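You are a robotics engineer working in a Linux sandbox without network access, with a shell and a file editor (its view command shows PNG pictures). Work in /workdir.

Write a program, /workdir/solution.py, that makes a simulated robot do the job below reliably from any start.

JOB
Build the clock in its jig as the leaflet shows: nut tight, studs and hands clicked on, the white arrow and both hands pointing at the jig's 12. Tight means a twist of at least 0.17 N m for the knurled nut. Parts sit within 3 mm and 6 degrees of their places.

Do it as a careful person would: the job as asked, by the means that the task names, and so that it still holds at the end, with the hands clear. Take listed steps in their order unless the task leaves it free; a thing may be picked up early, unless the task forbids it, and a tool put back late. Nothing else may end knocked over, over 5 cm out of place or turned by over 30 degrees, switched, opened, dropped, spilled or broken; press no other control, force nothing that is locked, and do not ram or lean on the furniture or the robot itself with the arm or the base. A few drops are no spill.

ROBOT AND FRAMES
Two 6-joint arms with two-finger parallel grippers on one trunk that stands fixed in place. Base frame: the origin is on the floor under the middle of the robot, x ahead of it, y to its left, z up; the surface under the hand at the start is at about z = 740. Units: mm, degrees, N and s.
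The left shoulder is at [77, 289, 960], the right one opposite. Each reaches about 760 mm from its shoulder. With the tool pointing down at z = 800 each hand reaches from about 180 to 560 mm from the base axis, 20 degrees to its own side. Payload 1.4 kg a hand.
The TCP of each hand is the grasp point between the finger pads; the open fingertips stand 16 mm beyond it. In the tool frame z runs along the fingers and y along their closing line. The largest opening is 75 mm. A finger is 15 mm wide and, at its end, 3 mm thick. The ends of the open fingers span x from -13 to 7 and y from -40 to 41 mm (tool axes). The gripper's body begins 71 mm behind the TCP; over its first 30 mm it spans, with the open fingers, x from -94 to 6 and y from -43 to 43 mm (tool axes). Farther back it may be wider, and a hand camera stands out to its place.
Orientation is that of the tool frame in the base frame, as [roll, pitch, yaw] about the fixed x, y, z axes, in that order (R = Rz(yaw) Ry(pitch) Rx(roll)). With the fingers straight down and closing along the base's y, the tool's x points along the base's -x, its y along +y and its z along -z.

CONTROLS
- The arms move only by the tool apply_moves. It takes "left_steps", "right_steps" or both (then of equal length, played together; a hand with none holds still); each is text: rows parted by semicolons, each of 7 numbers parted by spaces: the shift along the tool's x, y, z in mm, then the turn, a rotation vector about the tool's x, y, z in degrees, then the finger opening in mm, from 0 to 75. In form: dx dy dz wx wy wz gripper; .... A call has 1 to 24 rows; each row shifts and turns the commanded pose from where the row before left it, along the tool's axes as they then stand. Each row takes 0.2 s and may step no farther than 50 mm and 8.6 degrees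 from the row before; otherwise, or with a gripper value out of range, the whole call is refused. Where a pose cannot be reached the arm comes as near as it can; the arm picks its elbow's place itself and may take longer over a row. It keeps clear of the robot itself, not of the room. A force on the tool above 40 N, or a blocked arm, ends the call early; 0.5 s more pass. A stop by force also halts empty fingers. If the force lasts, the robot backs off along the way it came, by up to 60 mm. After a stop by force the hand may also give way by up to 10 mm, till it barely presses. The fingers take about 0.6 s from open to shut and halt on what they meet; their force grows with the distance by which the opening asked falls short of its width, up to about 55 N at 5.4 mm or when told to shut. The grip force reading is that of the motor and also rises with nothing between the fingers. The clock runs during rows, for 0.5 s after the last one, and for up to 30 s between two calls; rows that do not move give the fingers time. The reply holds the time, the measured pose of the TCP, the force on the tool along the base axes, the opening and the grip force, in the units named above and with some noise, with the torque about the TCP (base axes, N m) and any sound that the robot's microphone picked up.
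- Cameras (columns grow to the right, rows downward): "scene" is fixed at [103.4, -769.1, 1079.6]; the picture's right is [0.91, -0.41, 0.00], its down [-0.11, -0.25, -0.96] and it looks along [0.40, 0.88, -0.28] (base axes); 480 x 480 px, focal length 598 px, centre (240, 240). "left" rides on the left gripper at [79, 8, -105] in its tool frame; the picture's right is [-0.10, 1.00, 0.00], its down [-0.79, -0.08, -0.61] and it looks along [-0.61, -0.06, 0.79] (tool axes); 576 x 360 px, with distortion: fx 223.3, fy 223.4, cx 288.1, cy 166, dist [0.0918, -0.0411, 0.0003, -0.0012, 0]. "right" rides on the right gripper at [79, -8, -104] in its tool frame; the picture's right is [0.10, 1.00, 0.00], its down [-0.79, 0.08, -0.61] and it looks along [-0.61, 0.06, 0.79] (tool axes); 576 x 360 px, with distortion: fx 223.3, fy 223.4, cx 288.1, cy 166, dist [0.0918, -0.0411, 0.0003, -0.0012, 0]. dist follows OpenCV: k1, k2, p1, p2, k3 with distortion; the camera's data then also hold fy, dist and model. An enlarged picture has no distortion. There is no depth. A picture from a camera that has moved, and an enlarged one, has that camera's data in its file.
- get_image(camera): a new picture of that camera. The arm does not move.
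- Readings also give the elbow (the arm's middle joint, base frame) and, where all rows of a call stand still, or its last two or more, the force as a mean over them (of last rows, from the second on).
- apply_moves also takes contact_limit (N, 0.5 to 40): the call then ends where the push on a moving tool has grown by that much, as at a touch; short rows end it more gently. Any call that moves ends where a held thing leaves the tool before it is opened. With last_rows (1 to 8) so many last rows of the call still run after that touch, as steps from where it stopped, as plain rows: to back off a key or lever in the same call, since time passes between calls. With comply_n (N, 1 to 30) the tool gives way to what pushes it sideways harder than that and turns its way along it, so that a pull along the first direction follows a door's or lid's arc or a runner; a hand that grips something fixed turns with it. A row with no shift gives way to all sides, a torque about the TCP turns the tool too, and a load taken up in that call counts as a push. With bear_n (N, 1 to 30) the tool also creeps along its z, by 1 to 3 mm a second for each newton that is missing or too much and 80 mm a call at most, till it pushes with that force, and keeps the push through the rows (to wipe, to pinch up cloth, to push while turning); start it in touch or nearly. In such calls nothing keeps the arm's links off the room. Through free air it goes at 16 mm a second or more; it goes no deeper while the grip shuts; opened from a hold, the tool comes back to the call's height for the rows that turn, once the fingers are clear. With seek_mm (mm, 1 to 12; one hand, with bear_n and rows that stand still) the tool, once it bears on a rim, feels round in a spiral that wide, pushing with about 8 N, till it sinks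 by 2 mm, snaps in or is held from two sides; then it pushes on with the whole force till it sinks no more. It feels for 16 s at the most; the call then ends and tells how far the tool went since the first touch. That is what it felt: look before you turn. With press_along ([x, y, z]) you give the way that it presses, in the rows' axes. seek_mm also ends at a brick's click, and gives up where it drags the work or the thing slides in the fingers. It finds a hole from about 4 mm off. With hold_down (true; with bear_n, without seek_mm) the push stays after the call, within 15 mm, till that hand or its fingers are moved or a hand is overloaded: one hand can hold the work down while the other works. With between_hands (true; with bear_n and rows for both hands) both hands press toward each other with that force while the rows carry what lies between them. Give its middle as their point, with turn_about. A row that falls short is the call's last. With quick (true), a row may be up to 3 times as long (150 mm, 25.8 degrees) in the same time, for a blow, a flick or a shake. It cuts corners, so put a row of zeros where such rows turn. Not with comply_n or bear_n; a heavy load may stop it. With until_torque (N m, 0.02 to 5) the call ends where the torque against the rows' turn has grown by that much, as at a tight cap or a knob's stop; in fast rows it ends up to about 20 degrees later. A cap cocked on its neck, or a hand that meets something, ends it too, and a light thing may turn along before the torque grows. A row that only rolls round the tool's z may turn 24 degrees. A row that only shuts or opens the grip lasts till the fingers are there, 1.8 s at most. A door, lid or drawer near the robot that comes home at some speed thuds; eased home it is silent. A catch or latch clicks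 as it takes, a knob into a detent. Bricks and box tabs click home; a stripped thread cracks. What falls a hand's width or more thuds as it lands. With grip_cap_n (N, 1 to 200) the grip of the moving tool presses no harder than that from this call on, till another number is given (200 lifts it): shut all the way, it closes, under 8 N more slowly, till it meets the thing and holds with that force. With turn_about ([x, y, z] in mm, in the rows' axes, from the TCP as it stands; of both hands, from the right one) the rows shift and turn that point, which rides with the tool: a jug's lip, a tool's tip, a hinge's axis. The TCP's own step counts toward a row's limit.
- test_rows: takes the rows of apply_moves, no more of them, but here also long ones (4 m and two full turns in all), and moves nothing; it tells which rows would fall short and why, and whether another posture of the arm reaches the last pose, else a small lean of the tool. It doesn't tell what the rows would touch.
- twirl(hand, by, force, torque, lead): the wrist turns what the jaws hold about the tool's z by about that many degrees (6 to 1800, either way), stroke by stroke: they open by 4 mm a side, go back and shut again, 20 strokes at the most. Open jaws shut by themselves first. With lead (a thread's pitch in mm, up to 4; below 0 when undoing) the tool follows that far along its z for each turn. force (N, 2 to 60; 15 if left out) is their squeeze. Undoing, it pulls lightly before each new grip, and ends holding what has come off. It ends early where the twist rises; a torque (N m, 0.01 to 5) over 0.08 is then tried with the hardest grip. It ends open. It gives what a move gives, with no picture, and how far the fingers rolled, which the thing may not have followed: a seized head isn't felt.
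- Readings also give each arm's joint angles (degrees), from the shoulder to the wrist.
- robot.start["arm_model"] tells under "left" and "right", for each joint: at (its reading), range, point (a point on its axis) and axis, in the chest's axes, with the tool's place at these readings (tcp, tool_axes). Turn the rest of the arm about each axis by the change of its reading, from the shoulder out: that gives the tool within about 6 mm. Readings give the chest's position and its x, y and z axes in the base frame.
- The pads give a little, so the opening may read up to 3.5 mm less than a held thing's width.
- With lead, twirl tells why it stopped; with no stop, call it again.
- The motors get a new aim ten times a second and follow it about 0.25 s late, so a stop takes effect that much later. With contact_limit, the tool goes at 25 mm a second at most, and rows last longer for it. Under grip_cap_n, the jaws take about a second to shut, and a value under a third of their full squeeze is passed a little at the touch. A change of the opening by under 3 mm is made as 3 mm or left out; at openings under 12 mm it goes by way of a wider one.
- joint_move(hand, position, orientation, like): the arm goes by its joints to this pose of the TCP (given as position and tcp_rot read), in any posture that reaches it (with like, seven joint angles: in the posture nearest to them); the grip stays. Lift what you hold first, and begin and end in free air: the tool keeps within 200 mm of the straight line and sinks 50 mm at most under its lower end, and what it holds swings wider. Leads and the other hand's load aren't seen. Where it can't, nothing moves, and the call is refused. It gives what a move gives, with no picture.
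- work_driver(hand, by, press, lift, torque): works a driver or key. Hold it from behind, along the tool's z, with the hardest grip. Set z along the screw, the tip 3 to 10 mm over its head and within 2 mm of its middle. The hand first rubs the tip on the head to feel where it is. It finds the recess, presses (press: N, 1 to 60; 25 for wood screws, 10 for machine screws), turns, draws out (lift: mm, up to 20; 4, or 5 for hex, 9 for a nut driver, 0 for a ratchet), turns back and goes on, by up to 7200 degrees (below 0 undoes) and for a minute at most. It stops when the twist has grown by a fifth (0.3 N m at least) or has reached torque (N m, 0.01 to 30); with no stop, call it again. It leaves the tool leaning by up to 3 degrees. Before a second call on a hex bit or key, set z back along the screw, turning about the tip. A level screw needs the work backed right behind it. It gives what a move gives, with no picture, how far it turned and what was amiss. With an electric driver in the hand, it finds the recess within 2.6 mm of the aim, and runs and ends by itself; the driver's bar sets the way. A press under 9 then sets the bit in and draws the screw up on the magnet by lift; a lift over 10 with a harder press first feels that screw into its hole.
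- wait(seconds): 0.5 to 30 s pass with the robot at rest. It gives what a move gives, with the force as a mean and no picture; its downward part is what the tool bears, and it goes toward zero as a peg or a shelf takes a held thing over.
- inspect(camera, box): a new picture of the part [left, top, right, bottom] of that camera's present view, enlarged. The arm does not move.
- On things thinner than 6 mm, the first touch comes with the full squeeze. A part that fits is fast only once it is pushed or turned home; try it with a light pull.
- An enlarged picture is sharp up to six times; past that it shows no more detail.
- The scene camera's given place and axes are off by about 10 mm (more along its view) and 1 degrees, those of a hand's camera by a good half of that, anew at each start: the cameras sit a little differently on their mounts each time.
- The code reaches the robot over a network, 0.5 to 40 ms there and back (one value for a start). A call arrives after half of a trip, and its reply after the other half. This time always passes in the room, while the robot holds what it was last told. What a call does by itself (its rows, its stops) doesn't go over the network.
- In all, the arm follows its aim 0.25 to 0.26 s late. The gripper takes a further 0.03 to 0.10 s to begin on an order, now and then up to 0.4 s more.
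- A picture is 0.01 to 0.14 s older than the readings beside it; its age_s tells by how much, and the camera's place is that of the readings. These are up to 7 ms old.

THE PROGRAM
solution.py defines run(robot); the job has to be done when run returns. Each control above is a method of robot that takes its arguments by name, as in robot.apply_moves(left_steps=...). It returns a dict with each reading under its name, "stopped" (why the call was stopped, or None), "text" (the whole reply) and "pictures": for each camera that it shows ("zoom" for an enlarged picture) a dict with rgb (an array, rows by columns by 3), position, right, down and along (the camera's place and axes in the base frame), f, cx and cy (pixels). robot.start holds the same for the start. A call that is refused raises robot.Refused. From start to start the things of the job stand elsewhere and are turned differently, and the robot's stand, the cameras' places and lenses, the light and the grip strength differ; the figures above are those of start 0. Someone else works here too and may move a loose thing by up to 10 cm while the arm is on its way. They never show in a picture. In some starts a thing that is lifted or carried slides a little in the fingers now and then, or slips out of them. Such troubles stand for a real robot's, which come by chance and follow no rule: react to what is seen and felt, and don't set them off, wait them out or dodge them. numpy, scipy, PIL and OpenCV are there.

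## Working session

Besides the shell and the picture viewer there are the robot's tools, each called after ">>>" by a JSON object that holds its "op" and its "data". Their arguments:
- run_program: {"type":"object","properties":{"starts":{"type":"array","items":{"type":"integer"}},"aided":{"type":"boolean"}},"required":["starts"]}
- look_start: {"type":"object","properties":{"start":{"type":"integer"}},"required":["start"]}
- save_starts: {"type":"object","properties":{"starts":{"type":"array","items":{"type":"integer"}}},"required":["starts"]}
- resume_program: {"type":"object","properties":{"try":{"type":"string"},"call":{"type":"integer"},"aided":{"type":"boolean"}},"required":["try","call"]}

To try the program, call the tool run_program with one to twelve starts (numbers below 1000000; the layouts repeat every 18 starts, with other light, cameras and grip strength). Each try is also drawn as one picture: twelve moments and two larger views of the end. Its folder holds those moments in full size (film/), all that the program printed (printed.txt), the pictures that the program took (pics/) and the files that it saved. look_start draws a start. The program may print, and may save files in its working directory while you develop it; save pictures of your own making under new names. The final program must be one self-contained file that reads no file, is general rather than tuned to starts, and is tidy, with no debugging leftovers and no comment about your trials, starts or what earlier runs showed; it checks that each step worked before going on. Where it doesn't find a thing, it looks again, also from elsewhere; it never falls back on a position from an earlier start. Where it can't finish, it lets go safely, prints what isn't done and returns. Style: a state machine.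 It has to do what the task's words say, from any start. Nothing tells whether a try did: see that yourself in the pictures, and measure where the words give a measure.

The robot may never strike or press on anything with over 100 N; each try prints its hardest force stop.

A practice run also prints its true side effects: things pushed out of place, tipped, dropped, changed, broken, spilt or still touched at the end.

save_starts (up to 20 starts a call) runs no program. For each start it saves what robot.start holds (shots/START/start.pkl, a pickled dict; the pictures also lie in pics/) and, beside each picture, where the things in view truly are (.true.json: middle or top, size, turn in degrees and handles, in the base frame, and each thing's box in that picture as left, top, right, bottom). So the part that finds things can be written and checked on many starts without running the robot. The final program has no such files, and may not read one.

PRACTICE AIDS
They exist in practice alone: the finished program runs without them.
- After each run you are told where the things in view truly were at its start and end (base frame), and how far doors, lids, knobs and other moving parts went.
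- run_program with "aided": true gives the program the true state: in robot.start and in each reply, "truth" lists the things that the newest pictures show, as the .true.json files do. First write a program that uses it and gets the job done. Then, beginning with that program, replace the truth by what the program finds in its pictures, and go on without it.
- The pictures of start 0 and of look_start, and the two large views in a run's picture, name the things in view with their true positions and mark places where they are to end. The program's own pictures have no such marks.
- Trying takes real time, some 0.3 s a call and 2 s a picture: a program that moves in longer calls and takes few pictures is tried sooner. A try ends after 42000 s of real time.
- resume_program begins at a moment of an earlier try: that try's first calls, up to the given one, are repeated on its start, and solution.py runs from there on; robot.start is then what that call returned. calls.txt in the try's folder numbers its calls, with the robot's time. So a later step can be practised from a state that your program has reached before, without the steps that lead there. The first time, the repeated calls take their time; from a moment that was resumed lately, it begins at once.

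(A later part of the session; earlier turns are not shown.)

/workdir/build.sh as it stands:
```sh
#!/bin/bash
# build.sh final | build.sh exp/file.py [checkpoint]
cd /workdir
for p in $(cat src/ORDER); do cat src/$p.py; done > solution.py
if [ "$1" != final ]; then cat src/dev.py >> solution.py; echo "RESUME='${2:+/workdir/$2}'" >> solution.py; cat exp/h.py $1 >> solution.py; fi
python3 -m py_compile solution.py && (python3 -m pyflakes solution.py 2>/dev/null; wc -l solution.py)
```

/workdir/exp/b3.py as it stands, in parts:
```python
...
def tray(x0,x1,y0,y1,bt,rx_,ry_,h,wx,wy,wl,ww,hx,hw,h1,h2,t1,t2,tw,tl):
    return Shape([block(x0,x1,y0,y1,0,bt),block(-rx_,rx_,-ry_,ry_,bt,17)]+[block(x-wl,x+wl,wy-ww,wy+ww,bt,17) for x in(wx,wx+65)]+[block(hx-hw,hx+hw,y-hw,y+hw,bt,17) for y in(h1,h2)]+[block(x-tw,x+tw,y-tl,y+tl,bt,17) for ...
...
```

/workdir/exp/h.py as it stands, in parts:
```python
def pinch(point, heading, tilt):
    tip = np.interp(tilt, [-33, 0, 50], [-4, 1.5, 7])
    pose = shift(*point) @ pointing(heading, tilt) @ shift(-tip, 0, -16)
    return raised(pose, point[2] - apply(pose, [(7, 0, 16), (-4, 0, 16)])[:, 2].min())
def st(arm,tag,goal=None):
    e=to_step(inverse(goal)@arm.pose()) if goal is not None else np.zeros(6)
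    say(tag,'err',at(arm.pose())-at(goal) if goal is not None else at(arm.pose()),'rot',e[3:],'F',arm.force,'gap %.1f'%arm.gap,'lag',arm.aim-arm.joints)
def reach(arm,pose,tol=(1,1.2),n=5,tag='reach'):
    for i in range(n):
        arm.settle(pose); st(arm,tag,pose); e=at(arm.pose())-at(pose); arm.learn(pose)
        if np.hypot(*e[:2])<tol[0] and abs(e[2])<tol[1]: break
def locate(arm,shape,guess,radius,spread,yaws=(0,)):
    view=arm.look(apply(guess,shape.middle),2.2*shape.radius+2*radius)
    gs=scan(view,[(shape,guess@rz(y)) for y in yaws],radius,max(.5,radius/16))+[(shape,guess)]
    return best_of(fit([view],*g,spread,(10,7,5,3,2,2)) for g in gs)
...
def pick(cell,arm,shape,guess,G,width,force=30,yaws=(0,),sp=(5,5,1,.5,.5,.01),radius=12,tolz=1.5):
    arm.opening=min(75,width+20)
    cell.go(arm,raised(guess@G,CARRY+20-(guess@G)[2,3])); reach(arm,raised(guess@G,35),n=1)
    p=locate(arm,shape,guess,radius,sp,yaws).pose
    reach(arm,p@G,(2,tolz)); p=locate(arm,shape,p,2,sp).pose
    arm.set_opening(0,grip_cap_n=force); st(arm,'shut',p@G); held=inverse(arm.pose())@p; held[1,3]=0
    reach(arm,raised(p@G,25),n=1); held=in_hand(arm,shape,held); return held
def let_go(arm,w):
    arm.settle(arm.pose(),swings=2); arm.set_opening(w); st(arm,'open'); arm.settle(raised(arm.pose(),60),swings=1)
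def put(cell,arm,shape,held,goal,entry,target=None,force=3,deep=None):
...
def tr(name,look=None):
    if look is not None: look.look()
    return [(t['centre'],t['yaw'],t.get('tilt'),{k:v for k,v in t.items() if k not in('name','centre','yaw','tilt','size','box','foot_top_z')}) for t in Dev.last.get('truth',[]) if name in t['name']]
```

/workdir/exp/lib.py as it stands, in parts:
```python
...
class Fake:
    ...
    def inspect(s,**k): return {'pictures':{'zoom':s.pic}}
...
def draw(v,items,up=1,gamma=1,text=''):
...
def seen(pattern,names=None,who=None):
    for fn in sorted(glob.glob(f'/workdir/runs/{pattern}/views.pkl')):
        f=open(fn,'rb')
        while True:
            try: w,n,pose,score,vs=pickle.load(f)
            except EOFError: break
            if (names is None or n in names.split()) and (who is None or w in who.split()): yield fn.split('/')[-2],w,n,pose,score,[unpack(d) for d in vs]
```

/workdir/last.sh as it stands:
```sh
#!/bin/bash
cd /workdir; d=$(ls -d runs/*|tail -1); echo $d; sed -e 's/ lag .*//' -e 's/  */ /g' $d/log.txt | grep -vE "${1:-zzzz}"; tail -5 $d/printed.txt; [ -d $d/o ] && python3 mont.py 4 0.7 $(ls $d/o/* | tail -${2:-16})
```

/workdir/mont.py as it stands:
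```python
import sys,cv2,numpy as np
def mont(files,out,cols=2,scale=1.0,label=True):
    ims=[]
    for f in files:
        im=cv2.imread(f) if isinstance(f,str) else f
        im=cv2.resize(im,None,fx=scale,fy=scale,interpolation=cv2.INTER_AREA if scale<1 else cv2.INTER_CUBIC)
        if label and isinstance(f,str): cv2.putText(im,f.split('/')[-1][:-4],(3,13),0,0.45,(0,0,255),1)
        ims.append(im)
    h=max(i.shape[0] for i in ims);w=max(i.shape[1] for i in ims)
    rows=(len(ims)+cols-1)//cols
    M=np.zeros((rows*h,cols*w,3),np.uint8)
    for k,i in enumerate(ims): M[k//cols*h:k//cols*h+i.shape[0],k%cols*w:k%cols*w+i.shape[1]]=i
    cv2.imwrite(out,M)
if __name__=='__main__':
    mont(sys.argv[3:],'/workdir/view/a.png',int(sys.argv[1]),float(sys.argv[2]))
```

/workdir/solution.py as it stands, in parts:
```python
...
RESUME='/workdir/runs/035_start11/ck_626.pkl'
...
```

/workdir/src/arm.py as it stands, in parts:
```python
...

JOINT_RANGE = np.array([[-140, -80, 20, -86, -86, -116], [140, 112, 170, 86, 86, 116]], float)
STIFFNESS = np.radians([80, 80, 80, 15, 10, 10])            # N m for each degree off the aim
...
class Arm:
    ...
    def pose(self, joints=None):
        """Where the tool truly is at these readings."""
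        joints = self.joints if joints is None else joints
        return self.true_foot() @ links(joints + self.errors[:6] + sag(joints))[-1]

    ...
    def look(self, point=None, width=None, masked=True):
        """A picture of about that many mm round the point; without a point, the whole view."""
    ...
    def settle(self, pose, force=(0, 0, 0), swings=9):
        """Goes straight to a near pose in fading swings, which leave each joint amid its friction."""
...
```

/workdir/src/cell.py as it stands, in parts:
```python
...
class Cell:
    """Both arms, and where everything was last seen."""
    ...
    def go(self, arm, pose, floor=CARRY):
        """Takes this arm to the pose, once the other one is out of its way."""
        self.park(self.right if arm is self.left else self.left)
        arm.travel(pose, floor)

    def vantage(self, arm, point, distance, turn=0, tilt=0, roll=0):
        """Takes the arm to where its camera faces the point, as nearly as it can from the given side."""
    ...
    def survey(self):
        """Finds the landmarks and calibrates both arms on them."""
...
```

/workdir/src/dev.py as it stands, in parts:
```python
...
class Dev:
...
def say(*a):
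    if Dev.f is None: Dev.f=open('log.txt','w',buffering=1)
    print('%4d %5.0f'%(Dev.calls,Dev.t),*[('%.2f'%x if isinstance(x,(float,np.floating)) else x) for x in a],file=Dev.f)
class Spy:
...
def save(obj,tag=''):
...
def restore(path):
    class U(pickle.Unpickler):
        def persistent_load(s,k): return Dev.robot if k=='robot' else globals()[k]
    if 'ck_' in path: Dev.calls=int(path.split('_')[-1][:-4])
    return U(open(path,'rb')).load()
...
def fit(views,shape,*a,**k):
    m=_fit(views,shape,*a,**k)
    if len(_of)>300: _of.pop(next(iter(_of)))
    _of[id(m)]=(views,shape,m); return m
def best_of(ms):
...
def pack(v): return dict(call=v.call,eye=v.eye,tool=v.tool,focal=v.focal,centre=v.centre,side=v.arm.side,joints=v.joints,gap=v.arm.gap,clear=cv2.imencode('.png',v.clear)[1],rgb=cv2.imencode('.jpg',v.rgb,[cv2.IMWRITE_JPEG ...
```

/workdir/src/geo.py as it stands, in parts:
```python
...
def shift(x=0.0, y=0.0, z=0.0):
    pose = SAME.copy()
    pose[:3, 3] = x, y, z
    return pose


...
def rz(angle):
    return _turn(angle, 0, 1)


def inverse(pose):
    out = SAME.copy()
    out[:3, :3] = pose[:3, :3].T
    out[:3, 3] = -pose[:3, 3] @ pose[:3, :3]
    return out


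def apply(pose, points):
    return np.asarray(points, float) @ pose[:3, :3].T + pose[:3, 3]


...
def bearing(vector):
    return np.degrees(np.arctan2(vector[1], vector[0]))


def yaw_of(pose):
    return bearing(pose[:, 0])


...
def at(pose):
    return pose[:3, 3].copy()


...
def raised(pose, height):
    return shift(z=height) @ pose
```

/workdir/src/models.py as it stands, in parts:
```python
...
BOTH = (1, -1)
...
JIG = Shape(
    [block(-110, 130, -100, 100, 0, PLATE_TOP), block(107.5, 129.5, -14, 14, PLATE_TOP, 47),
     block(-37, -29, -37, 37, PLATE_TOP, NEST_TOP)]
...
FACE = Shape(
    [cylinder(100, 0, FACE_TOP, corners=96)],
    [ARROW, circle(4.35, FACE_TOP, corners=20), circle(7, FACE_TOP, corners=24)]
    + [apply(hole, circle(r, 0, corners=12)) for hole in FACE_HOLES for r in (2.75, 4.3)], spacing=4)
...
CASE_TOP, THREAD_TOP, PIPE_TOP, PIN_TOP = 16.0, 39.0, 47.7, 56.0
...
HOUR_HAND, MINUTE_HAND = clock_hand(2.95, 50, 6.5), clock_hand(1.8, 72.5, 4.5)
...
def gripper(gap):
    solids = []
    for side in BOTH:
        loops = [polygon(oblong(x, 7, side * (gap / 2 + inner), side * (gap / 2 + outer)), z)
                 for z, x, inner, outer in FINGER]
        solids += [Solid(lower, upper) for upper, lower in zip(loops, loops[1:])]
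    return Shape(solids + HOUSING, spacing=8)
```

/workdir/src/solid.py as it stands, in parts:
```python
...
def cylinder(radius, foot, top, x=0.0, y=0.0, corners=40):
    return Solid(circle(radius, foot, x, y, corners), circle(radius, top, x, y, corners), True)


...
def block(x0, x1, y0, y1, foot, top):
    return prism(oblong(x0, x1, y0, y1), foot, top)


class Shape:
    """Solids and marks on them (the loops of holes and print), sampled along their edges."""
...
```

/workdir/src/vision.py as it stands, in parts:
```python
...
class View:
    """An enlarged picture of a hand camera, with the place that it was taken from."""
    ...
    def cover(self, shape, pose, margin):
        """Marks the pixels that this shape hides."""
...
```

```bash
cd /workdir && ./last.sh 'reach|shut|see locate|see in_hand' 12
```

```text
runs/037_start11
 627 1120 grasp 300 20 (np.float64(59.55231313809276), np.float64(60.06252410402572), 300)
 637 1142 in hand [ 4.15 -0.11 20.51] change [ 0.01 -0.11 0.44] [-0.01 -2.12 0.01]
 643 1157 in hand [ 4.45 -0.12 20.13] change [ 0.3 -0.02 -0.38] [-0.07 1.48 0.02]
 644 1157 see target FACE 0.62/0.30 [396.7 147.9 782.3] yaw 1.9 lean 0.0
 646 1162 land err [-0.54 0.21 2.83] rot [ 0.15 0.04 -0.23] F [-1.3 0. 0.9] gap 14.3
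 647 1165 down err [0.75 0.13 0.75] rot [-0.14 -0.13 0.05] F [-0.1 0.2 0.4] gap 14.3
 648 1165 in hand [ 4.73 -0.15 19.66] change [ 0.27 -0.02 -0.47] [-0.01 0.58 0.01]
 649 1165 ([([492.0, 144.0, 794.0], -48.0, 0)], ([408.0, 140.0, 785.0], -88.0, 0))
 650 1166 press 4 err [ 0.22 0.78 -1.58] rot [-0.25 -0.06 -0.11] F [-0.8 0.5 1. ] gap 14.3
 651 1166 ([([492.0, 144.0, 792.0], -48.0, 0)], ([408.0, 140.0, 785.0], -88.0, 0))
 652 1168 press 6 err [ 0.32 0.6 -2.14] rot [-0.41 -0.05 -0.02] F [-1.1 1. 5.2] gap 14.3
 653 1168 ([([492.0, 144.0, 791.0], -48.0, 1)], ([408.0, 140.0, 785.0], -88.0, 0))
 654 1169 press 8 err [ 0.03 0.3 -2.45] rot [-0.21 0.04 -0.02] F [-0.7 0.5 6.3] gap 14.3
 655 1169 ([([492.0, 144.0, 791.0], -48.0, 0)], ([408.0, 140.0, 785.0], -88.0, 0))
 656 1171 press 11 err [-0.09 0.79 -3.01] rot [-0.28 0.14 -0.21] F [0. 0.2 7.4] gap 14.3
 657 1171 ([([492.0, 144.0, 791.0], -48.0, 0)], ([408.0, 140.0, 785.0], -88.0, 0))
 658 1173 press 14 err [-0.67 0.42 -4.23] rot [-0.17 0.05 0.07] F [-0.1 -0.4 10.4] gap 14.3
 659 1173 ([([492.0, 144.0, 791.0], -48.0, 1)], ([408.0, 140.0, 785.0], -88.0, 0))
 660 1175 >> apply_moves heard: snap
 660 1175 press 18 err [-0.59 0.71 -6.29] rot [-0.19 0.54 -0.03] F [ 0.1 -0.4 14.1] gap 14.3
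 661 1175 ([([492.0, 144.0, 790.0], -48.0, 0)], ([408.0, 140.0, 785.0], -88.0, 0))
 662 1176 press 22 err [-0.91 1.29 -7.69] rot [-0.04 0.55 0.06] F [ 2.5 -1.2 16.4] gap 14.3
 663 1176 ([([492.0, 144.0, 790.0], -48.0, 1)], ([408.0, 140.0, 786.0], -88.0, 1))
 664 1178 press 26 err [-2.3 1.41 -9.48] rot [0.05 0.54 0.05] F [-0.2 0. 20.5] gap 14.3
 665 1178 ([([492.0, 144.0, 790.0], -48.0, 1)], ([408.0, 140.0, 786.0], -88.0, 1))
 668 1185 open err [479.94 152.59 806.45] rot [0. 0. 0.] F [-0.25 -0.03 -0.07] gap 29.4
 670 1188 ([([492.0, 144.0, 790.0], -48.0, 0)], ([408.0, 140.0, 785.0], -88.0, 0))
 670 1188 == checkpoint stud real 187 cpu 2
 670 1188 grasp 290 20 (np.float64(52.038871948476725), np.float64(53.26323802482466), 290)
 679 1206 in hand [ 6.54 -0.09 21.2 ] change [-0.34 -0.09 0.61] [ 0.01 0.12 -0. ]
 684 1216 in hand [ 6.61 -0.1 21.1 ] change [ 0.07 -0.01 -0.1 ] [ 0.01 0.76 -0. ]
 685 1216 see target FACE 0.57/0.46 [395.7 148.1 783. ] yaw 2.2 lean 0.0
 687 1222 land err [-1.47 0.83 3.18] rot [-0.08 0.35 0.09] F [-1.9 1.2 0.9] gap 10.5
 688 1225 down err [-0.16 1.87 3.05] rot [-0.05 0.25 -0.09] F [-1. 0.8 5. ] gap 10.5
 689 1225 in hand [ 6.57 -0.1 21.2 ] change [-0.04 0. 0.11] [ 0.01 0.23 -0. ]
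 690 1225 ([([367.0, 68.0, 796.0], -48.0, 1), ([492.0, 144.0, 790.0], -48.0, 0)], ([408.0, 140.0, 785.0], -88.0, 0))
 691 1226 press 4 err [-0.57 1.72 2.51] rot [-0.13 0.09 0.02] F [-2.7 0.7 5.1] gap 10.5
 692 1226 ([([367.0, 68.0, 796.0], -48.0, 1), ([492.0, 144.0, 790.0], -48.0, 0)], ([408.0, 140.0, 785.0], -88.0, 0))
 693 1228 press 6 err [-0.59 1.8 2.27] rot [ 0.03 0.08 -0.08] F [-2.5 0.8 7.6] gap 10.5
 694 1228 ([([367.0, 68.0, 796.0], -48.0, 1), ([492.0, 144.0, 790.0], -48.0, 0)], ([408.0, 140.0, 785.0], -88.0, 0))
 695 1230 press 8 err [-1.41 0.87 1.82] rot [-0.18 0.48 0.1 ] F [-1.3 1.3 9.6] gap 10.5
 696 1230 ([([367.0, 68.0, 796.0], -48.0, 1), ([492.0, 144.0, 790.0], -48.0, 0)], ([408.0, 140.0, 785.0], -88.0, 0))
 697 1231 press 11 err [-1.79 0.88 0.99] rot [-0.06 -0.02 0.21] F [-1.6 1.9 11.7] gap 10.5
 698 1231 ([([367.0, 68.0, 796.0], -48.0, 1), ([492.0, 144.0, 790.0], -48.0, 0)], ([408.0, 140.0, 785.0], -88.0, 0))
 699 1233 press 14 err [-1.8 0.76 0.48] rot [0.21 0.17 0.1 ] F [-1.6 0.8 14.7] gap 10.5
 700 1233 ([([367.0, 68.0, 796.0], -48.0, 1), ([492.0, 144.0, 790.0], -48.0, 0)], ([408.0, 140.0, 785.0], -88.0, 0))
 701 1234 press 18 err [-2.57 0.79 -0.27] rot [0.1 0.26 0.1 ] F [-0.7 1.4 16.1] gap 10.1
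 702 1234 ([([367.0, 68.0, 796.0], -48.0, 0), ([492.0, 144.0, 790.0], -48.0, 0)], ([408.0, 140.0, 785.0], -88.0, 0))
 703 1236 press 22 err [-2.12 1.47 -1.35] rot [0.18 0.36 0. ] F [-2.4 1.6 21.6] gap 10.1
 704 1236 ([([367.0, 68.0, 796.0], -48.0, 1), ([492.0, 144.0, 790.0], -48.0, 0)], ([408.0, 140.0, 785.0], -88.0, 0))
 705 1238 press 26 err [-4.84 2.56 -3.94] rot [-0.25 0.98 0.36] F [-1.6 -0.7 24.8] gap 10.1
 706 1238 ([([367.0, 68.0, 796.0], -48.0, 1), ([492.0, 144.0, 790.0], -48.0, 0)], ([408.0, 140.0, 785.0], -88.0, 0))
 709 1245 open err [356.8 74.64 815.61] rot [0. 0. 0.] F [-0.41 0.43 -0.22] gap 30.4
 711 1248 ([([370.0, 66.0, 792.0], -42.0, 0), ([492.0, 144.0, 790.0], -48.0, 0)], ([408.0, 140.0, 785.0], -88.0, 0))
 711 1248 == checkpoint stud real 270 cpu 2
 711 1248 grasp 290 20 (np.float64(33.25374441137306), np.float64(33.70351486867534), 290)
 721 1268 in hand [ 6.08 -0.08 21.78] change [-0.2 -0.08 0.4 ] [ 0.02 0.4 -0.01]
 727 1282 in hand [ 6.1 -0.1 21.76] change [ 0.02 -0.02 -0.02] [-0.07 0.11 0.02]
 728 1282 see target FACE 0.73/0.76 [396.6 148.4 782.4] yaw 3.2 lean 0.1
 731 1290 land err [-0.9 0.62 4.27] rot [ 0.13 0.27 -0. ] F [ 0.4 -0.4 1.8] gap 14.3
 732 1290 in hand [ 6.12 -0.08 21.74] change [ 0.02 0.02 -0.02] [-0.05 0.09 0.02]
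 733 1295 stir err [-0.26 0.54 2.07] rot [0.02 0.01 0.46] F [-0.6 0. 0.3] gap 14.3
 734 1298 down err [ 0.45 -0.13 0.12] rot [-0.06 0.09 0.28] F [1.8 0.6 2.8] gap 14.3
 735 1298 in hand [ 6.07 -0.07 21.5 ] change [-0.02 0.03 -0.26] [-0. -0.14 -0. ]
 736 1298 ([([369.0, 66.0, 792.0], -42.0, 0), ([325.0, 137.0, 791.0], -49.0, 1), ([492.0, 144.0, 790.0], -48.0, 0)], ([408.0, 141.0, 785.0], -88.0, 0))
 737 1299 press 4 err [ 0.32 0.33 -0.11] rot [-0.08 0.04 -0. ] F [-2.3 1. 3.3] gap 14.3
 738 1299 ([([369.0, 66.0, 792.0], -42.0, 0), ([324.0, 138.0, 791.0], -49.0, 1), ([492.0, 144.0, 790.0], -48.0, 0)], ([408.0, 141.0, 785.0], -88.0, 0))
 739 1301 press 6 err [ 0.22 0.64 -0.34] rot [-0.13 0.25 0.08] F [-0.4 -0.7 6.2] gap 14.3
 740 1301 ([([369.0, 66.0, 792.0], -42.0, 0), ([324.0, 137.0, 791.0], -49.0, 1), ([492.0, 144.0, 790.0], -48.0, 0)], ([408.0, 141.0, 785.0], -88.0, 0))
 741 1302 press 8 err [ 0.15 0.26 -0.81] rot [-0.15 -0.05 0.09] F [-0.5 1.2 8.1] gap 14.3
 742 1302 ([([369.0, 66.0, 792.0], -42.0, 0), ([325.0, 137.0, 791.0], -49.0, 1), ([492.0, 144.0, 790.0], -48.0, 0)], ([408.0, 141.0, 785.0], -88.0, 0))
 743 1304 >> apply_moves heard: snap
 743 1304 press 11 err [-0.45 0.55 -2.28] rot [0. 0.05 0.18] F [-1.4 0.2 9.9] gap 14.3
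 744 1304 ([([369.0, 66.0, 792.0], -42.0, 0), ([324.0, 138.0, 790.0], -49.0, 0), ([492.0, 144.0, 791.0], -48.0, 0)], ([408.0, 141.0, 785.0], -88.0, 0))
 745 1305 press 14 err [-0.74 0.88 -2.98] rot [-0.24 0.24 0.09] F [-0.4 0.3 12.1] gap 14.3
 746 1305 ([([369.0, 66.0, 792.0], -42.0, 1), ([324.0, 138.0, 790.0], -49.0, 0), ([492.0, 144.0, 792.0], -48.0, 1)], ([408.0, 141.0, 786.0], -88.0, 1))
 747 1307 press 18 err [-1.35 1.36 -3.96] rot [-0.05 0.35 0.26] F [-0.9 0. 14.9] gap 14.3
 748 1307 ([([369.0, 66.0, 792.0], -42.0, 1), ([324.0, 138.0, 790.0], -49.0, 1), ([492.0, 144.0, 794.0], -48.0, 1)], ([408.0, 141.0, 786.0], -88.0, 1))
 749 1309 press 22 err [-1.67 1.86 -5.56] rot [-0.11 0.64 0.07] F [ 0.7 -0.5 17.7] gap 14.3
 750 1309 ([([369.0, 67.0, 792.0], -42.0, 2), ([324.0, 138.0, 790.0], -50.0, 2), ([492.0, 144.0, 794.0], -48.0, 2)], ([408.0, 141.0, 787.0], -88.0, 2))
 751 1310 press 26 err [-3.36 1.45 -7.36] rot [-0.18 0.83 0.17] F [ 1.1 -1.4 17.3] gap 14.3
 752 1310 ([([368.0, 67.0, 792.0], -42.0, 2), ([324.0, 138.0, 790.0], -51.0, 2), ([492.0, 144.0, 795.0], -48.0, 2)], ([408.0, 141.0, 787.0], -88.0, 2))
 755 1317 open err [312.09 144.26 807.07] rot [0. 0. 0.] F [-0.09 0.16 -0.28] gap 30.4
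 757 1320 ([([370.0, 66.0, 792.0], -42.0, 0), ([325.0, 137.0, 790.0], -51.0, 0), ([493.0, 144.0, 790.0], -48.0, 0)], ([409.0, 140.0, 785.0], -88.0, 0))
 757 1320 == checkpoint stud real 376 cpu 3
```

```bash
cd /workdir
cat > exp/g7.py <<'E'
def run(robot):
    r=Spy(robot); cell,f=restore(RESUME); L,R=cell.arms; jig=cell.places['jig']; tray=cell.places['tray']
    for shape,name,y,top in ((HOUR_HAND,'hour hand',-77,PIPE_TOP),(MINUTE_HAND,'minute hand',-129.5,PIN_TOP)):
        n=tray@shift(104,y,17)
        G=pinch(np.array([0,0,1.5]),0,10)
        held=pick(cell,R,shape,n,G,15,30,sp=(5,5,1,.5,.5,3),tolz=1); goal=shift(380,-20,740)
        cell.go(R,raised(goal@inverse(held),60)); reach(R,raised(goal@inverse(held),8),n=1); R.settle(goal@inverse(held),(0,0,-1),4); let_go(R,36)
        n=locate(R,shape,goal,8,(5,5,.1,.1,.1,3)).pose
        goal=shift(*at(f))@shift(z=top-20-7)@rz(yaw_of(jig))
        G=pinch(np.array([0,0,1.5]),-30,15)
        held=pick(cell,L,shape,n,G,15,40,sp=(5,5,1,.5,.5,3))
        def target(goal,held):
            v=L.look(at(f),240); v.cover(shape,L.pose()@held,2)
            g=best_of([fit([v],FACE,f,[3,3,1,.3,.3,1],(10,8,6,4,3,2,2))]).pose
            return shift(*(at(g)-at(f)))@goal
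        held,goal=put(cell,L,shape,held,goal,7,target,2,deep=3.5)
        def T(): L.look(); return tr(name)[0][:3]
        say(T()); P=goal@inverse(held)
        for F in (4,7,10,14,18,22):
            L.settle(P,(0,0,-F),3); text=L.text; st(L,'press %d'%F,P); say(T())
            if 'snap' in text: break
        L.settle(P,swings=2); say(T()); save((cell,f),'hand')
        L.settle(goal@rz(10)@inverse(held),swings=2); st(L,'turn'); say(L.torque,T()); L.settle(P,swings=2)
        let_go(L,30); say(T()); locate(L,shape,goal,3,(3,3,3,1,1,3)); save((cell,f),'hand')
E
./build.sh exp/g7.py runs/037_start11/ck_757.pkl
```

```text
1020 solution.py
```

>>> {"op": "resume_program", "data": {"try": "037_start11", "call": 757, "aided": true}}

```text
start 11: the program ran to its end; ended at 1612 s after 150 calls; force stops 0; side effects: none; picture: runs/038_start11/film.png
truly, at the start (base frame, mm): clock jig middle [418.0, 140.0, 764.0], turned -90.0 degrees; clock movement middle [440.0, -55.0, 777.0], turned -9.0 degrees; rubber gasket middle [313.0, -276.0, 759.0], turned -89.0 degrees; poured clock face middle [369.0, 503.0, 782.0], turned -93.0 degrees; brass washer middle [248.0, -278.0, 758.0], turned -89.0 degrees; knurled nut middle [415.0, -147.0, 754.0], turned -13.0 degrees; quarter stud middle [200.0, -62.0, 757.0], turned -65.0 degrees; hour stud middle [272.0, -133.0, 759.0], turned -89.0 degrees; hour stud middle [317.0, -176.0, 759.0], turned -89.0 degrees; quarter stud middle [193.0, -254.0, 748.0], turned 29.0 degrees; hour stud middle [290.0, -27.0, 746.0], turned 146.0 degrees; hour stud middle [192.0, 46.0, 746.0], turned 169.0 degrees; quarter stud middle [273.0, -177.0, 759.0], turned -89.0 degrees; hour stud middle [318.0, -220.0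, 759.0], turned -89.0 degrees; hour stud middle [274.0, 19.0, 746.0], turned -139.0 degrees; quarter stud middle [316.0, -132.0, 759.0], turned -89.0 degrees
truly, at the end (base frame, mm): clock jig middle [418.0, 140.0, 764.0], turned -90.0 degrees; clock movement middle [416.0, 140.0, 790.0], turned -91.0 degrees; poured clock face middle [408.0, 141.0, 785.0], turned -89.0 degrees; brass washer middle [408.0, 140.0, 789.0], turned -11.0 degrees; knurled nut middle [408.0, 140.0, 795.0], turned 44.0 degrees; hour stud middle [384.0, 67.0, 794.0], turned -106.0 degrees; hour stud middle [317.0, -176.0, 759.0], turned -89.0 degrees; hour stud middle [290.0, -27.0, 746.0], turned 146.0 degrees; quarter stud middle [324.0, 138.0, 790.0], turned -50.0 degrees; hour stud middle [318.0, -220.0, 759.0], turned -89.0 degrees; hour stud middle [274.0, 19.0, 746.0], turned -139.0 degrees; quarter stud middle [492.0, 143.0, 790.0], turned -48.0 degrees; hour stud middle [266.0, -30.0, 746.0], turned -39.0 degrees; hour stud middle [274.0, -221.0, 759.0], turned -89.0 degrees; hour hand middle [429.0, 137.0, 805.0], turned -99.0 degrees; minute hand middle [440.0, 137.0, 814.0], turned -96.0 degrees
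```

```bash
cd /workdir && ./last.sh 'reach|in hand' 20
```

```text
runs/038_start11
 763 1333 see locate HOUR_HAND 0.81/1.00 [ 368.7 -223.6 757. ] yaw 2.0 lean 0.3
 766 1340 see locate HOUR_HAND 0.74/1.00 [ 369.6 -224.1 756.7] yaw 2.1 lean 0.1
 767 1342 shut err [-0.62 1.56 0.65] rot [-0.14 -0.17 0.17] F [-0.36 -0.2 0.05] gap 14.0
 769 1345 see in_hand HOUR_HAND 0.65/0.64 [ 371.5 -224.4 780.1] yaw 1.9 lean 1.2
 776 1360 open err [378.89 -19.31 766.6 ] rot [0. 0. 0.] F [-0.33 -0.23 0.38] gap 36.0
 778 1365 see locate HOUR_HAND 0.82/1.00 [378.2 -20.3 740. ] yaw -1.1 lean 0.0
 786 1385 see locate HOUR_HAND 0.78/0.84 [379.2 -18.3 739.4] yaw -1.2 lean 0.1
 790 1395 see locate HOUR_HAND 0.67/0.70 [380.2 -18.2 738.7] yaw -1.1 lean 0.3
 791 1397 shut err [-0.1 -0.86 1.08] rot [ 0.15 -0.16 -0.03] F [-0.37 0.14 0.38] gap 13.6
 793 1400 see in_hand HOUR_HAND 0.48/0.46 [379.3 -17.2 758.6] yaw -0.9 lean 2.8
 798 1411 see in_hand HOUR_HAND 0.53/0.44 [394.7 148.6 816. ] yaw 0.9 lean 0.3
 799 1411 see target FACE 0.62/0.63 [396.8 147.7 781.9] yaw 2.7 lean 0.1
 802 1418 land err [-0.68 -0.62 4.24] rot [-0.1 0.15 0.17] F [-0.5 0.9 -0.5] gap 13.6
 803 1418 see in_hand HOUR_HAND 0.53/0.43 [396.6 147.1 806.5] yaw 0.6 lean 0.2
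 804 1424 stir err [-0.19 -0.54 4.33] rot [0.06 0.56 0.26] F [ 1.3 -0.1 0.8] gap 13.6
 806 1429 land err [-0.09 -0.72 3.15] rot [-0.1 0.15 0.17] F [-0.5 0.3 -0.8] gap 13.6
 807 1432 down err [ 0.32 -0.98 -2.37] rot [-0.09 0.27 0.45] F [ 0.8 -0.5 -0.4] gap 13.6
 808 1432 see in_hand HOUR_HAND 0.44/0.43 [397.1 146.9 800.2] yaw 0.3 lean 0.5
 809 1432 ([428.0, 138.0, 807.0], -99.0, 2)
 810 1433 press 4 err [ 0.35 -0.05 -2.65] rot [-0.12 0.17 -0.2 ] F [ 0. -0.4 0.5] gap 13.6
 811 1433 ([428.0, 138.0, 807.0], -98.0, 2)
 812 1435 press 7 err [ 0.09 -0.22 -3.34] rot [-0.18 0.1 0.18] F [ 1.5 -0.7 5.5] gap 13.6
 813 1435 ([428.0, 138.0, 807.0], -98.0, 2)
 814 1436 >> apply_moves heard: snap
 814 1436 press 10 err [-0.14 -0.14 -4.85] rot [-0.02 0.17 -0.2 ] F [-0.3 -0.6 4.8] gap 13.6
 815 1436 ([428.0, 138.0, 805.0], -98.0, 0)
 817 1438 ([429.0, 138.0, 805.0], -98.0, 0)
 817 1438 == checkpoint hand real 410 cpu 2
 818 1440 turn err [395. 148.63 820.77] rot [0. 0. 0.] F [ 0.7 -0.2 -2.6] gap 13.3
 819 1440 [-0.01 -0.02 -0.17] ([429.0, 138.0, 806.0], -95.0, 0)
 822 1444 open err [395. 148.79 820.35] rot [0. 0. 0.] F [-0.07 -0.24 -0.26] gap 30.4
 824 1447 ([429.0, 137.0, 805.0], -99.0, 0)
 825 1447 see locate HOUR_HAND 0.31/1.00 [396.6 147.2 801.1] yaw 0.8 lean 0.3
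 825 1447 == checkpoint hand real 424 cpu 2
 831 1459 see locate MINUTE_HAND 0.88/1.00 [ 370.3 -277. 757.3] yaw 1.9 lean 0.3
 834 1465 see locate MINUTE_HAND 0.77/1.00 [ 371.2 -277.2 756.8] yaw 2.2 lean 0.2
 835 1467 shut err [-0.89 0.28 0.64] rot [-0.06 -0.29 0.15] F [ 0.24 0.09 -0.32] gap 14.0
 837 1470 see in_hand MINUTE_HAND 0.79/0.83 [ 371.6 -276.7 779.6] yaw 2.0 lean 0.5
 844 1485 open err [376.4 -19.24 760.32] rot [0. 0. 0.] F [-0.58 -0.6 -0.16] gap 36.0
 846 1490 see locate MINUTE_HAND 0.88/1.00 [376.2 -19. 740. ] yaw -0.7 lean 0.0
 854 1510 see locate MINUTE_HAND 0.79/0.69 [378. -16.9 739.2] yaw -0.8 lean 0.0
 856 1515 see locate MINUTE_HAND 0.76/0.57 [378.6 -17.4 738.8] yaw -1.0 lean 0.1
 857 1517 shut err [-1.51 0.26 1.18] rot [ 0.02 0.06 -0.1 ] F [-0.2 0.23 0.38] gap 13.6
 859 1521 see in_hand MINUTE_HAND 0.61/0.27 [378.6 -16.8 758.8] yaw -1.1 lean 1.7
 864 1532 see in_hand MINUTE_HAND 0.59/0.29 [394.2 147. 825.2] yaw 0.5 lean 1.1
 865 1532 see target FACE 0.72/0.63 [396.9 148.3 782.2] yaw 2.3 lean 0.1
 868 1539 land err [-1.5 0.78 4.58] rot [-0.01 0.47 -0.09] F [-0.3 -0.2 2.4] gap 13.6
 869 1539 see in_hand MINUTE_HAND 0.62/0.25 [396.1 148.6 815.1] yaw 0.8 lean 0.3
 870 1544 stir err [-0.88 0.09 4.54] rot [0.08 0.38 0.19] F [ 0.3 -0.1 0.7] gap 13.6
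 872 1550 land err [-1.12 1.06 4.65] rot [-0.05 0.37 -0.18] F [-0.3 -0.8 0.9] gap 13.6
 873 1550 see in_hand MINUTE_HAND 0.63/0.27 [396.2 149.2 815.3] yaw 0.9 lean 0.9
 874 1555 stir err [-1.41 1.16 4.68] rot [0.06 0.48 0.1 ] F [ 0.7 -0.3 0.9] gap 13.6
 876 1560 land err [-1.01 1.07 4.37] rot [-0.08 0.38 0.01] F [0.1 0. 0.7] gap 13.6
 877 1560 see in_hand MINUTE_HAND 0.63/0.27 [396.4 149.3 815.4] yaw 0.7 lean 0.7
 878 1565 stir err [-1.26 -0. 4.57] rot [0.12 0.48 0.29] F [1.3 0.1 3.1] gap 13.6
 880 1570 land err [-1.33 1.35 4.16] rot [-0.01 0.37 -0.09] F [0. 0.6 0.8] gap 13.6
 881 1570 see in_hand MINUTE_HAND 0.62/0.27 [396.1 149.5 815.2] yaw 0.8 lean 0.9
 882 1576 stir err [-1.7 0.56 4.25] rot [0.26 0.47 0.1 ] F [-0.2 0.3 1.6] gap 13.6
 884 1581 land err [-1.08 0.5 4.41] rot [-0.18 0.48 0.01] F [0.7 1. 1.1] gap 13.6
 885 1581 see in_hand MINUTE_HAND 0.63/0.27 [396.2 149. 815.1] yaw 0.7 lean 0.4
 886 1586 stir err [ 0.31 -0.32 3.85] rot [0.07 0.09 0.2 ] F [0.9 0.1 1.5] gap 13.6
 888 1591 land err [-1.58 0.69 4.15] rot [0.03 0.69 0.29] F [-2.3 0.7 1.9] gap 13.6
 889 1591 see in_hand MINUTE_HAND 0.66/0.27 [395.7 148.8 815.4] yaw 0.5 lean 0.2
 890 1596 stir err [-0.54 -0.78 4.1 ] rot [0.04 0.19 0.39] F [ 2. -1.3 1.6] gap 13.6
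 891 1599 down err [ 0.43 -1.25 -2.58] rot [-0.02 -0.23 0.02] F [-2.9 0.4 -0.9] gap 13.6
 892 1599 see in_hand MINUTE_HAND 0.63/0.27 [397.7 146.8 808.7] yaw 0.7 lean 0.5
 893 1599 ([440.0, 138.0, 816.0], -95.0, 3)
 894 1601 press 4 err [ 0.43 -0.69 -2.68] rot [ 0.13 -0.23 -0.01] F [-0.4 -0.4 -0.4] gap 13.6
 895 1601 ([440.0, 138.0, 816.0], -95.0, 3)
 896 1602 >> apply_moves heard: snap
 896 1602 press 7 err [ 0.25 -1.06 -4.32] rot [ 0.06 -0.12 0.09] F [ 0.1 -1.2 3.1] gap 13.6
 897 1602 ([440.0, 137.0, 814.0], -96.0, 1)
 899 1604 ([440.0, 137.0, 814.0], -96.0, 0)
 899 1604 == checkpoint hand real 645 cpu 3
 900 1605 turn err [394.4 148.87 828.76] rot [0. 0. 0.] F [ 1.6 0.5 -2.5] gap 13.3
 901 1605 [-0.03 -0.03 -0.14] ([440.0, 139.0, 814.0], -92.0, 0)
 904 1609 open err [394.31 148.99 828.27] rot [0. 0. 0.] F [0.42 0.18 0.15] gap 29.4
 906 1612 ([440.0, 137.0, 814.0], -96.0, 0)
 907 1612 see locate MINUTE_HAND 0.38/1.00 [396.6 147.8 810.1] yaw 1.0 lean 0.2
 907 1612 == checkpoint hand real 663 cpu 4
```

```bash
cd /workdir
python3 mont.py 3 0.75 runs/038_start11/o/{0786,0793,0798,0808,0825,0854,0864,0869,0907}*.jpg
```

```text
(no output)
```

View /workdir/view/a.png

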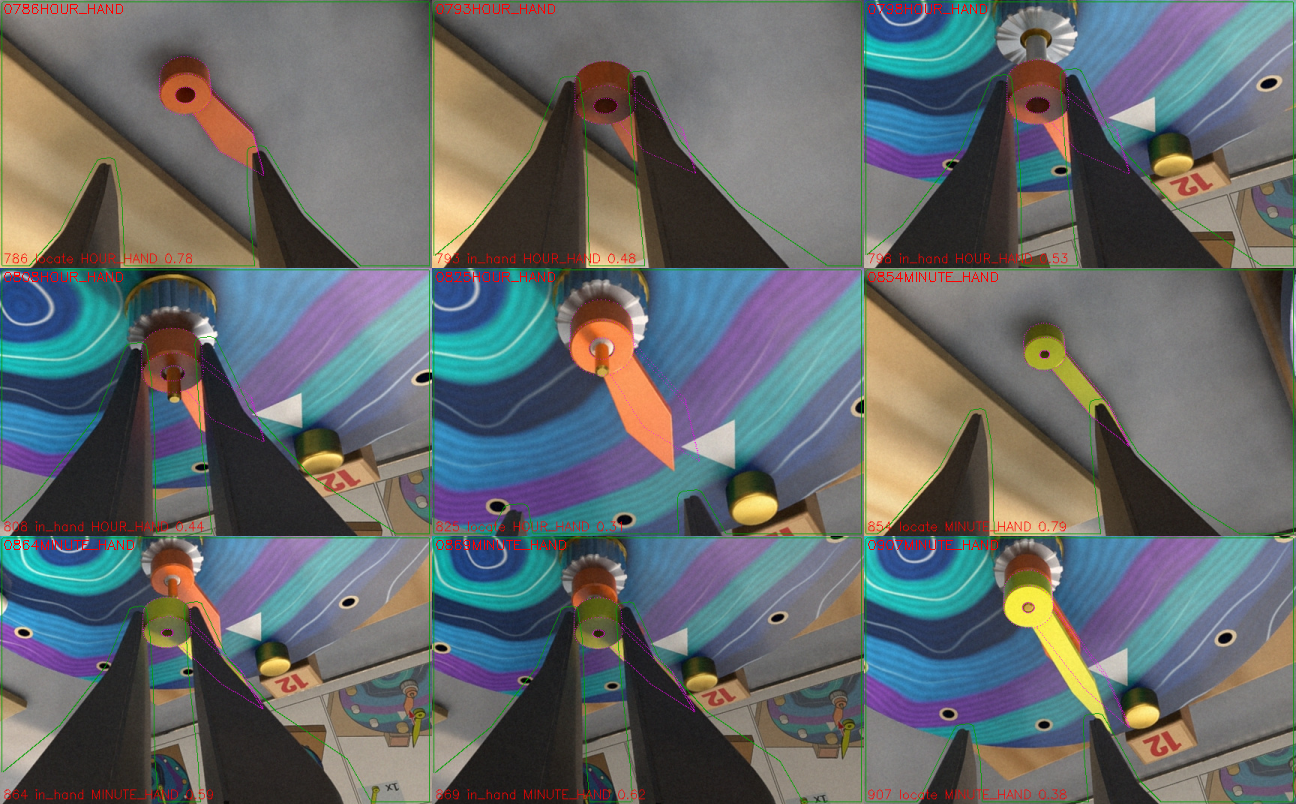

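```bash
cd /workdir
df -h /workdir | tail -1; du -sh runs; cat > exp/d2.py <<'E'
exec(open('/workdir/exp/lib.py').read())
def jig(p,n,t,b):
    return Shape(
    [block(-110, 130, -100, 100, 0, p), block(107.5, 129.5, -14, 14, p, b), block(-37, -29, -37, 37, p, n)]
    + [block(29, 37, 11.5 * b_, 37 * b_, p, n) for b_ in BOTH]
    + [block(16.5 * a, 29 * a, 29 * b_, 37 * b_, p, n) for a in BOTH for b_ in BOTH]
    + [cylinder(9, p, t, 60.8 * a, 60.8 * b_, 20) for a in BOTH for b_ in BOTH], spacing=4)
V=[(pose,vs[0]) for r,w,n,pose,sc,vs in seen('019*','JIG')]
for d in ((20,29,40,47),(22,30,42,48),(22,31,42,48),(22,32,42,48),(21.5,30,41.5,48),(21,30,41.5,47.5)):
    J=jig(*d); ms=[fit([v],J,p,[10,10,10,3,3,3],(8,6,4,3,2,2,2)) for p,v in V]
    print(d,np.array([m.score for m in ms]),np.array([m.pose[2,3]-740 for m in ms]))
J=jig(22,30,42,48)
mont([draw(v,[(J,fit([v],J,p,[10,10,10,3,3,3],(8,6,4,3,2,2,2)).pose)],up=2)[60:660,200:950] for p,v in V[1:3]],'view/a.png',2)
E
python3 exp/d2.py
```

```text
/dev/vda        252G  2.4G   79G   3% /
880M	runs
(20, 29, 40, 47) [0.73 0.75 0.72 0.83 0.8  0.7  0.67] [-0.6  -0.17 -0.07 -0.17  0.11  0.28 -0.32]
(22, 30, 42, 48) [0.74 0.75 0.71 0.85 0.79 0.67 0.65] [-2.21 -1.95 -1.89 -2.1  -1.77 -1.76 -2.2 ]
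(22, 31, 42, 48) [0.74 0.76 0.72 0.84 0.8  0.69 0.66] [-2.27 -2.14 -1.98 -2.12 -1.81 -1.8  -2.23]
(22, 32, 42, 48) [0.71 0.74 0.72 0.82 0.79 0.68 0.64] [-2.27 -2.24 -1.97 -2.11 -1.83 -1.92 -2.27]
(21.5, 30, 41.5, 48) [0.73 0.76 0.72 0.84 0.8  0.7  0.67] [-1.93 -1.55 -1.54 -1.65 -1.33 -1.27 -1.84]
(21, 30, 41.5, 47.5) [0.73 0.73 0.72 0.83 0.79 0.69 0.65] [-1.51 -1.24 -1.15 -1.17 -0.95 -0.99 -1.48]
```

View /workdir/view/a.png

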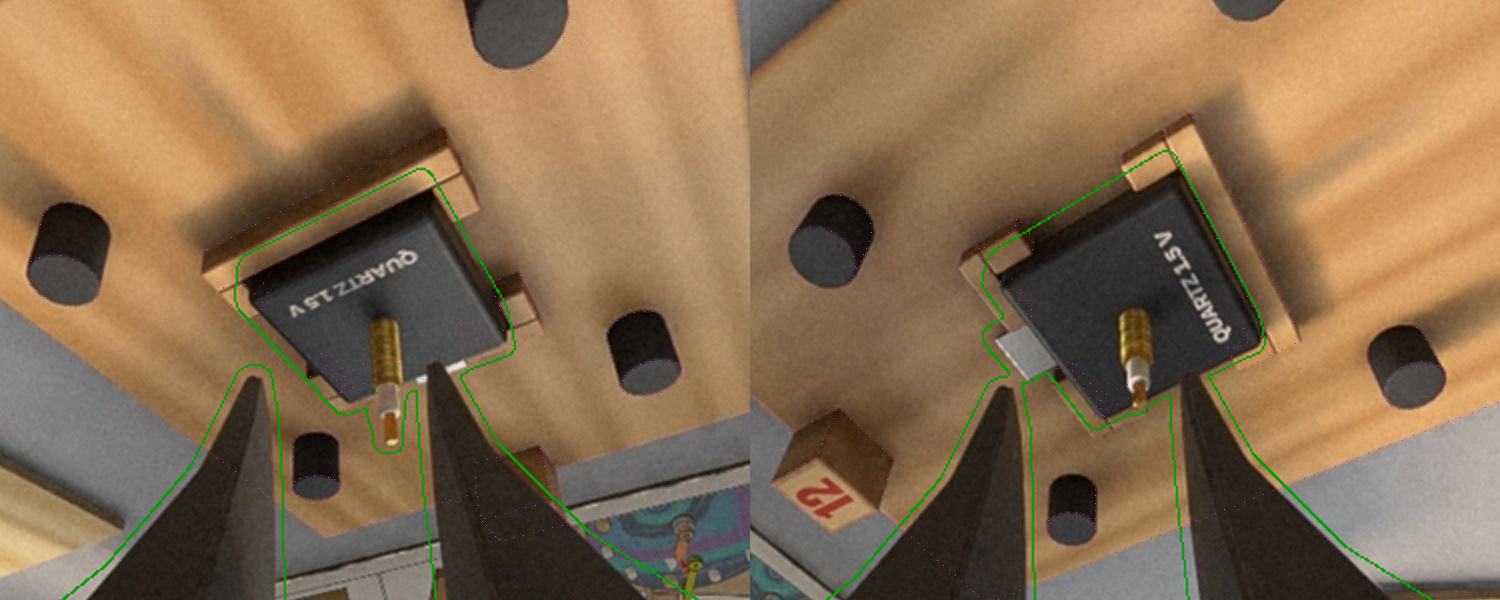

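```bash
cd /workdir && sed -i 's/^PLATE_TOP, NEST_TOP, POST_TOP = .*/PLATE_TOP, NEST_TOP, POST_TOP = 22.0, 30.5, 42.0/; s/PLATE_TOP, 47)/PLATE_TOP, 48)/; s/60\.8 \* a, 60\.8 \* b/60 * a, 60 * b/' src/models.py && python3 - <<'E'
import re
s=open('/workdir/src/arm.py').read()
s=s.replace("[[-140, -80, 20, -86","[[-140, -80, 30, -86")
open('/workdir/src/arm.py','w').write(s)
E
cat > exp/k1.py <<'E'
def run(robot):
    r=Spy(robot); cell=Cell(r); L,R=cell.arms; Dev.overlays=False
    cell.survey(); save(cell,'survey')
    tray=cell.places['tray']; T={}; out=[]
    def note():
        for t in Dev.last.get('truth',[]): T[t['name'],tuple(t['centre'])]=t
    for arm,x,y in ((R,-40,-170),(R,150,-190),(R,-40,30),(R,170,30),(L,-60,220),(L,150,200)):
        p=apply(tray,[x,y,0]); cell.vantage(arm,p,330,-bearing(p-at(arm.foot))/2,-10)
        vs=[arm.look(),arm.look(p,240)]; note()
        for j in range(3):
            for i in range(1,5):
                pic=r.inspect(camera=arm.side,box=[96*i-2,max(0,60*j-2),96*i+98,max(0,60*j-2)+63])['pictures']['zoom']; note()
                v=View(arm,pic); v.cover(gripper(75),v.tool,6); vs.append(v)
        out.append((p,[pack(v) for v in vs]))
    pickle.dump((cell.places,list(T.values()),out),open('data.pkl','wb'))
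    say('done',len(T))
E
./build.sh exp/k1.py
```

```text
1012 solution.py
```

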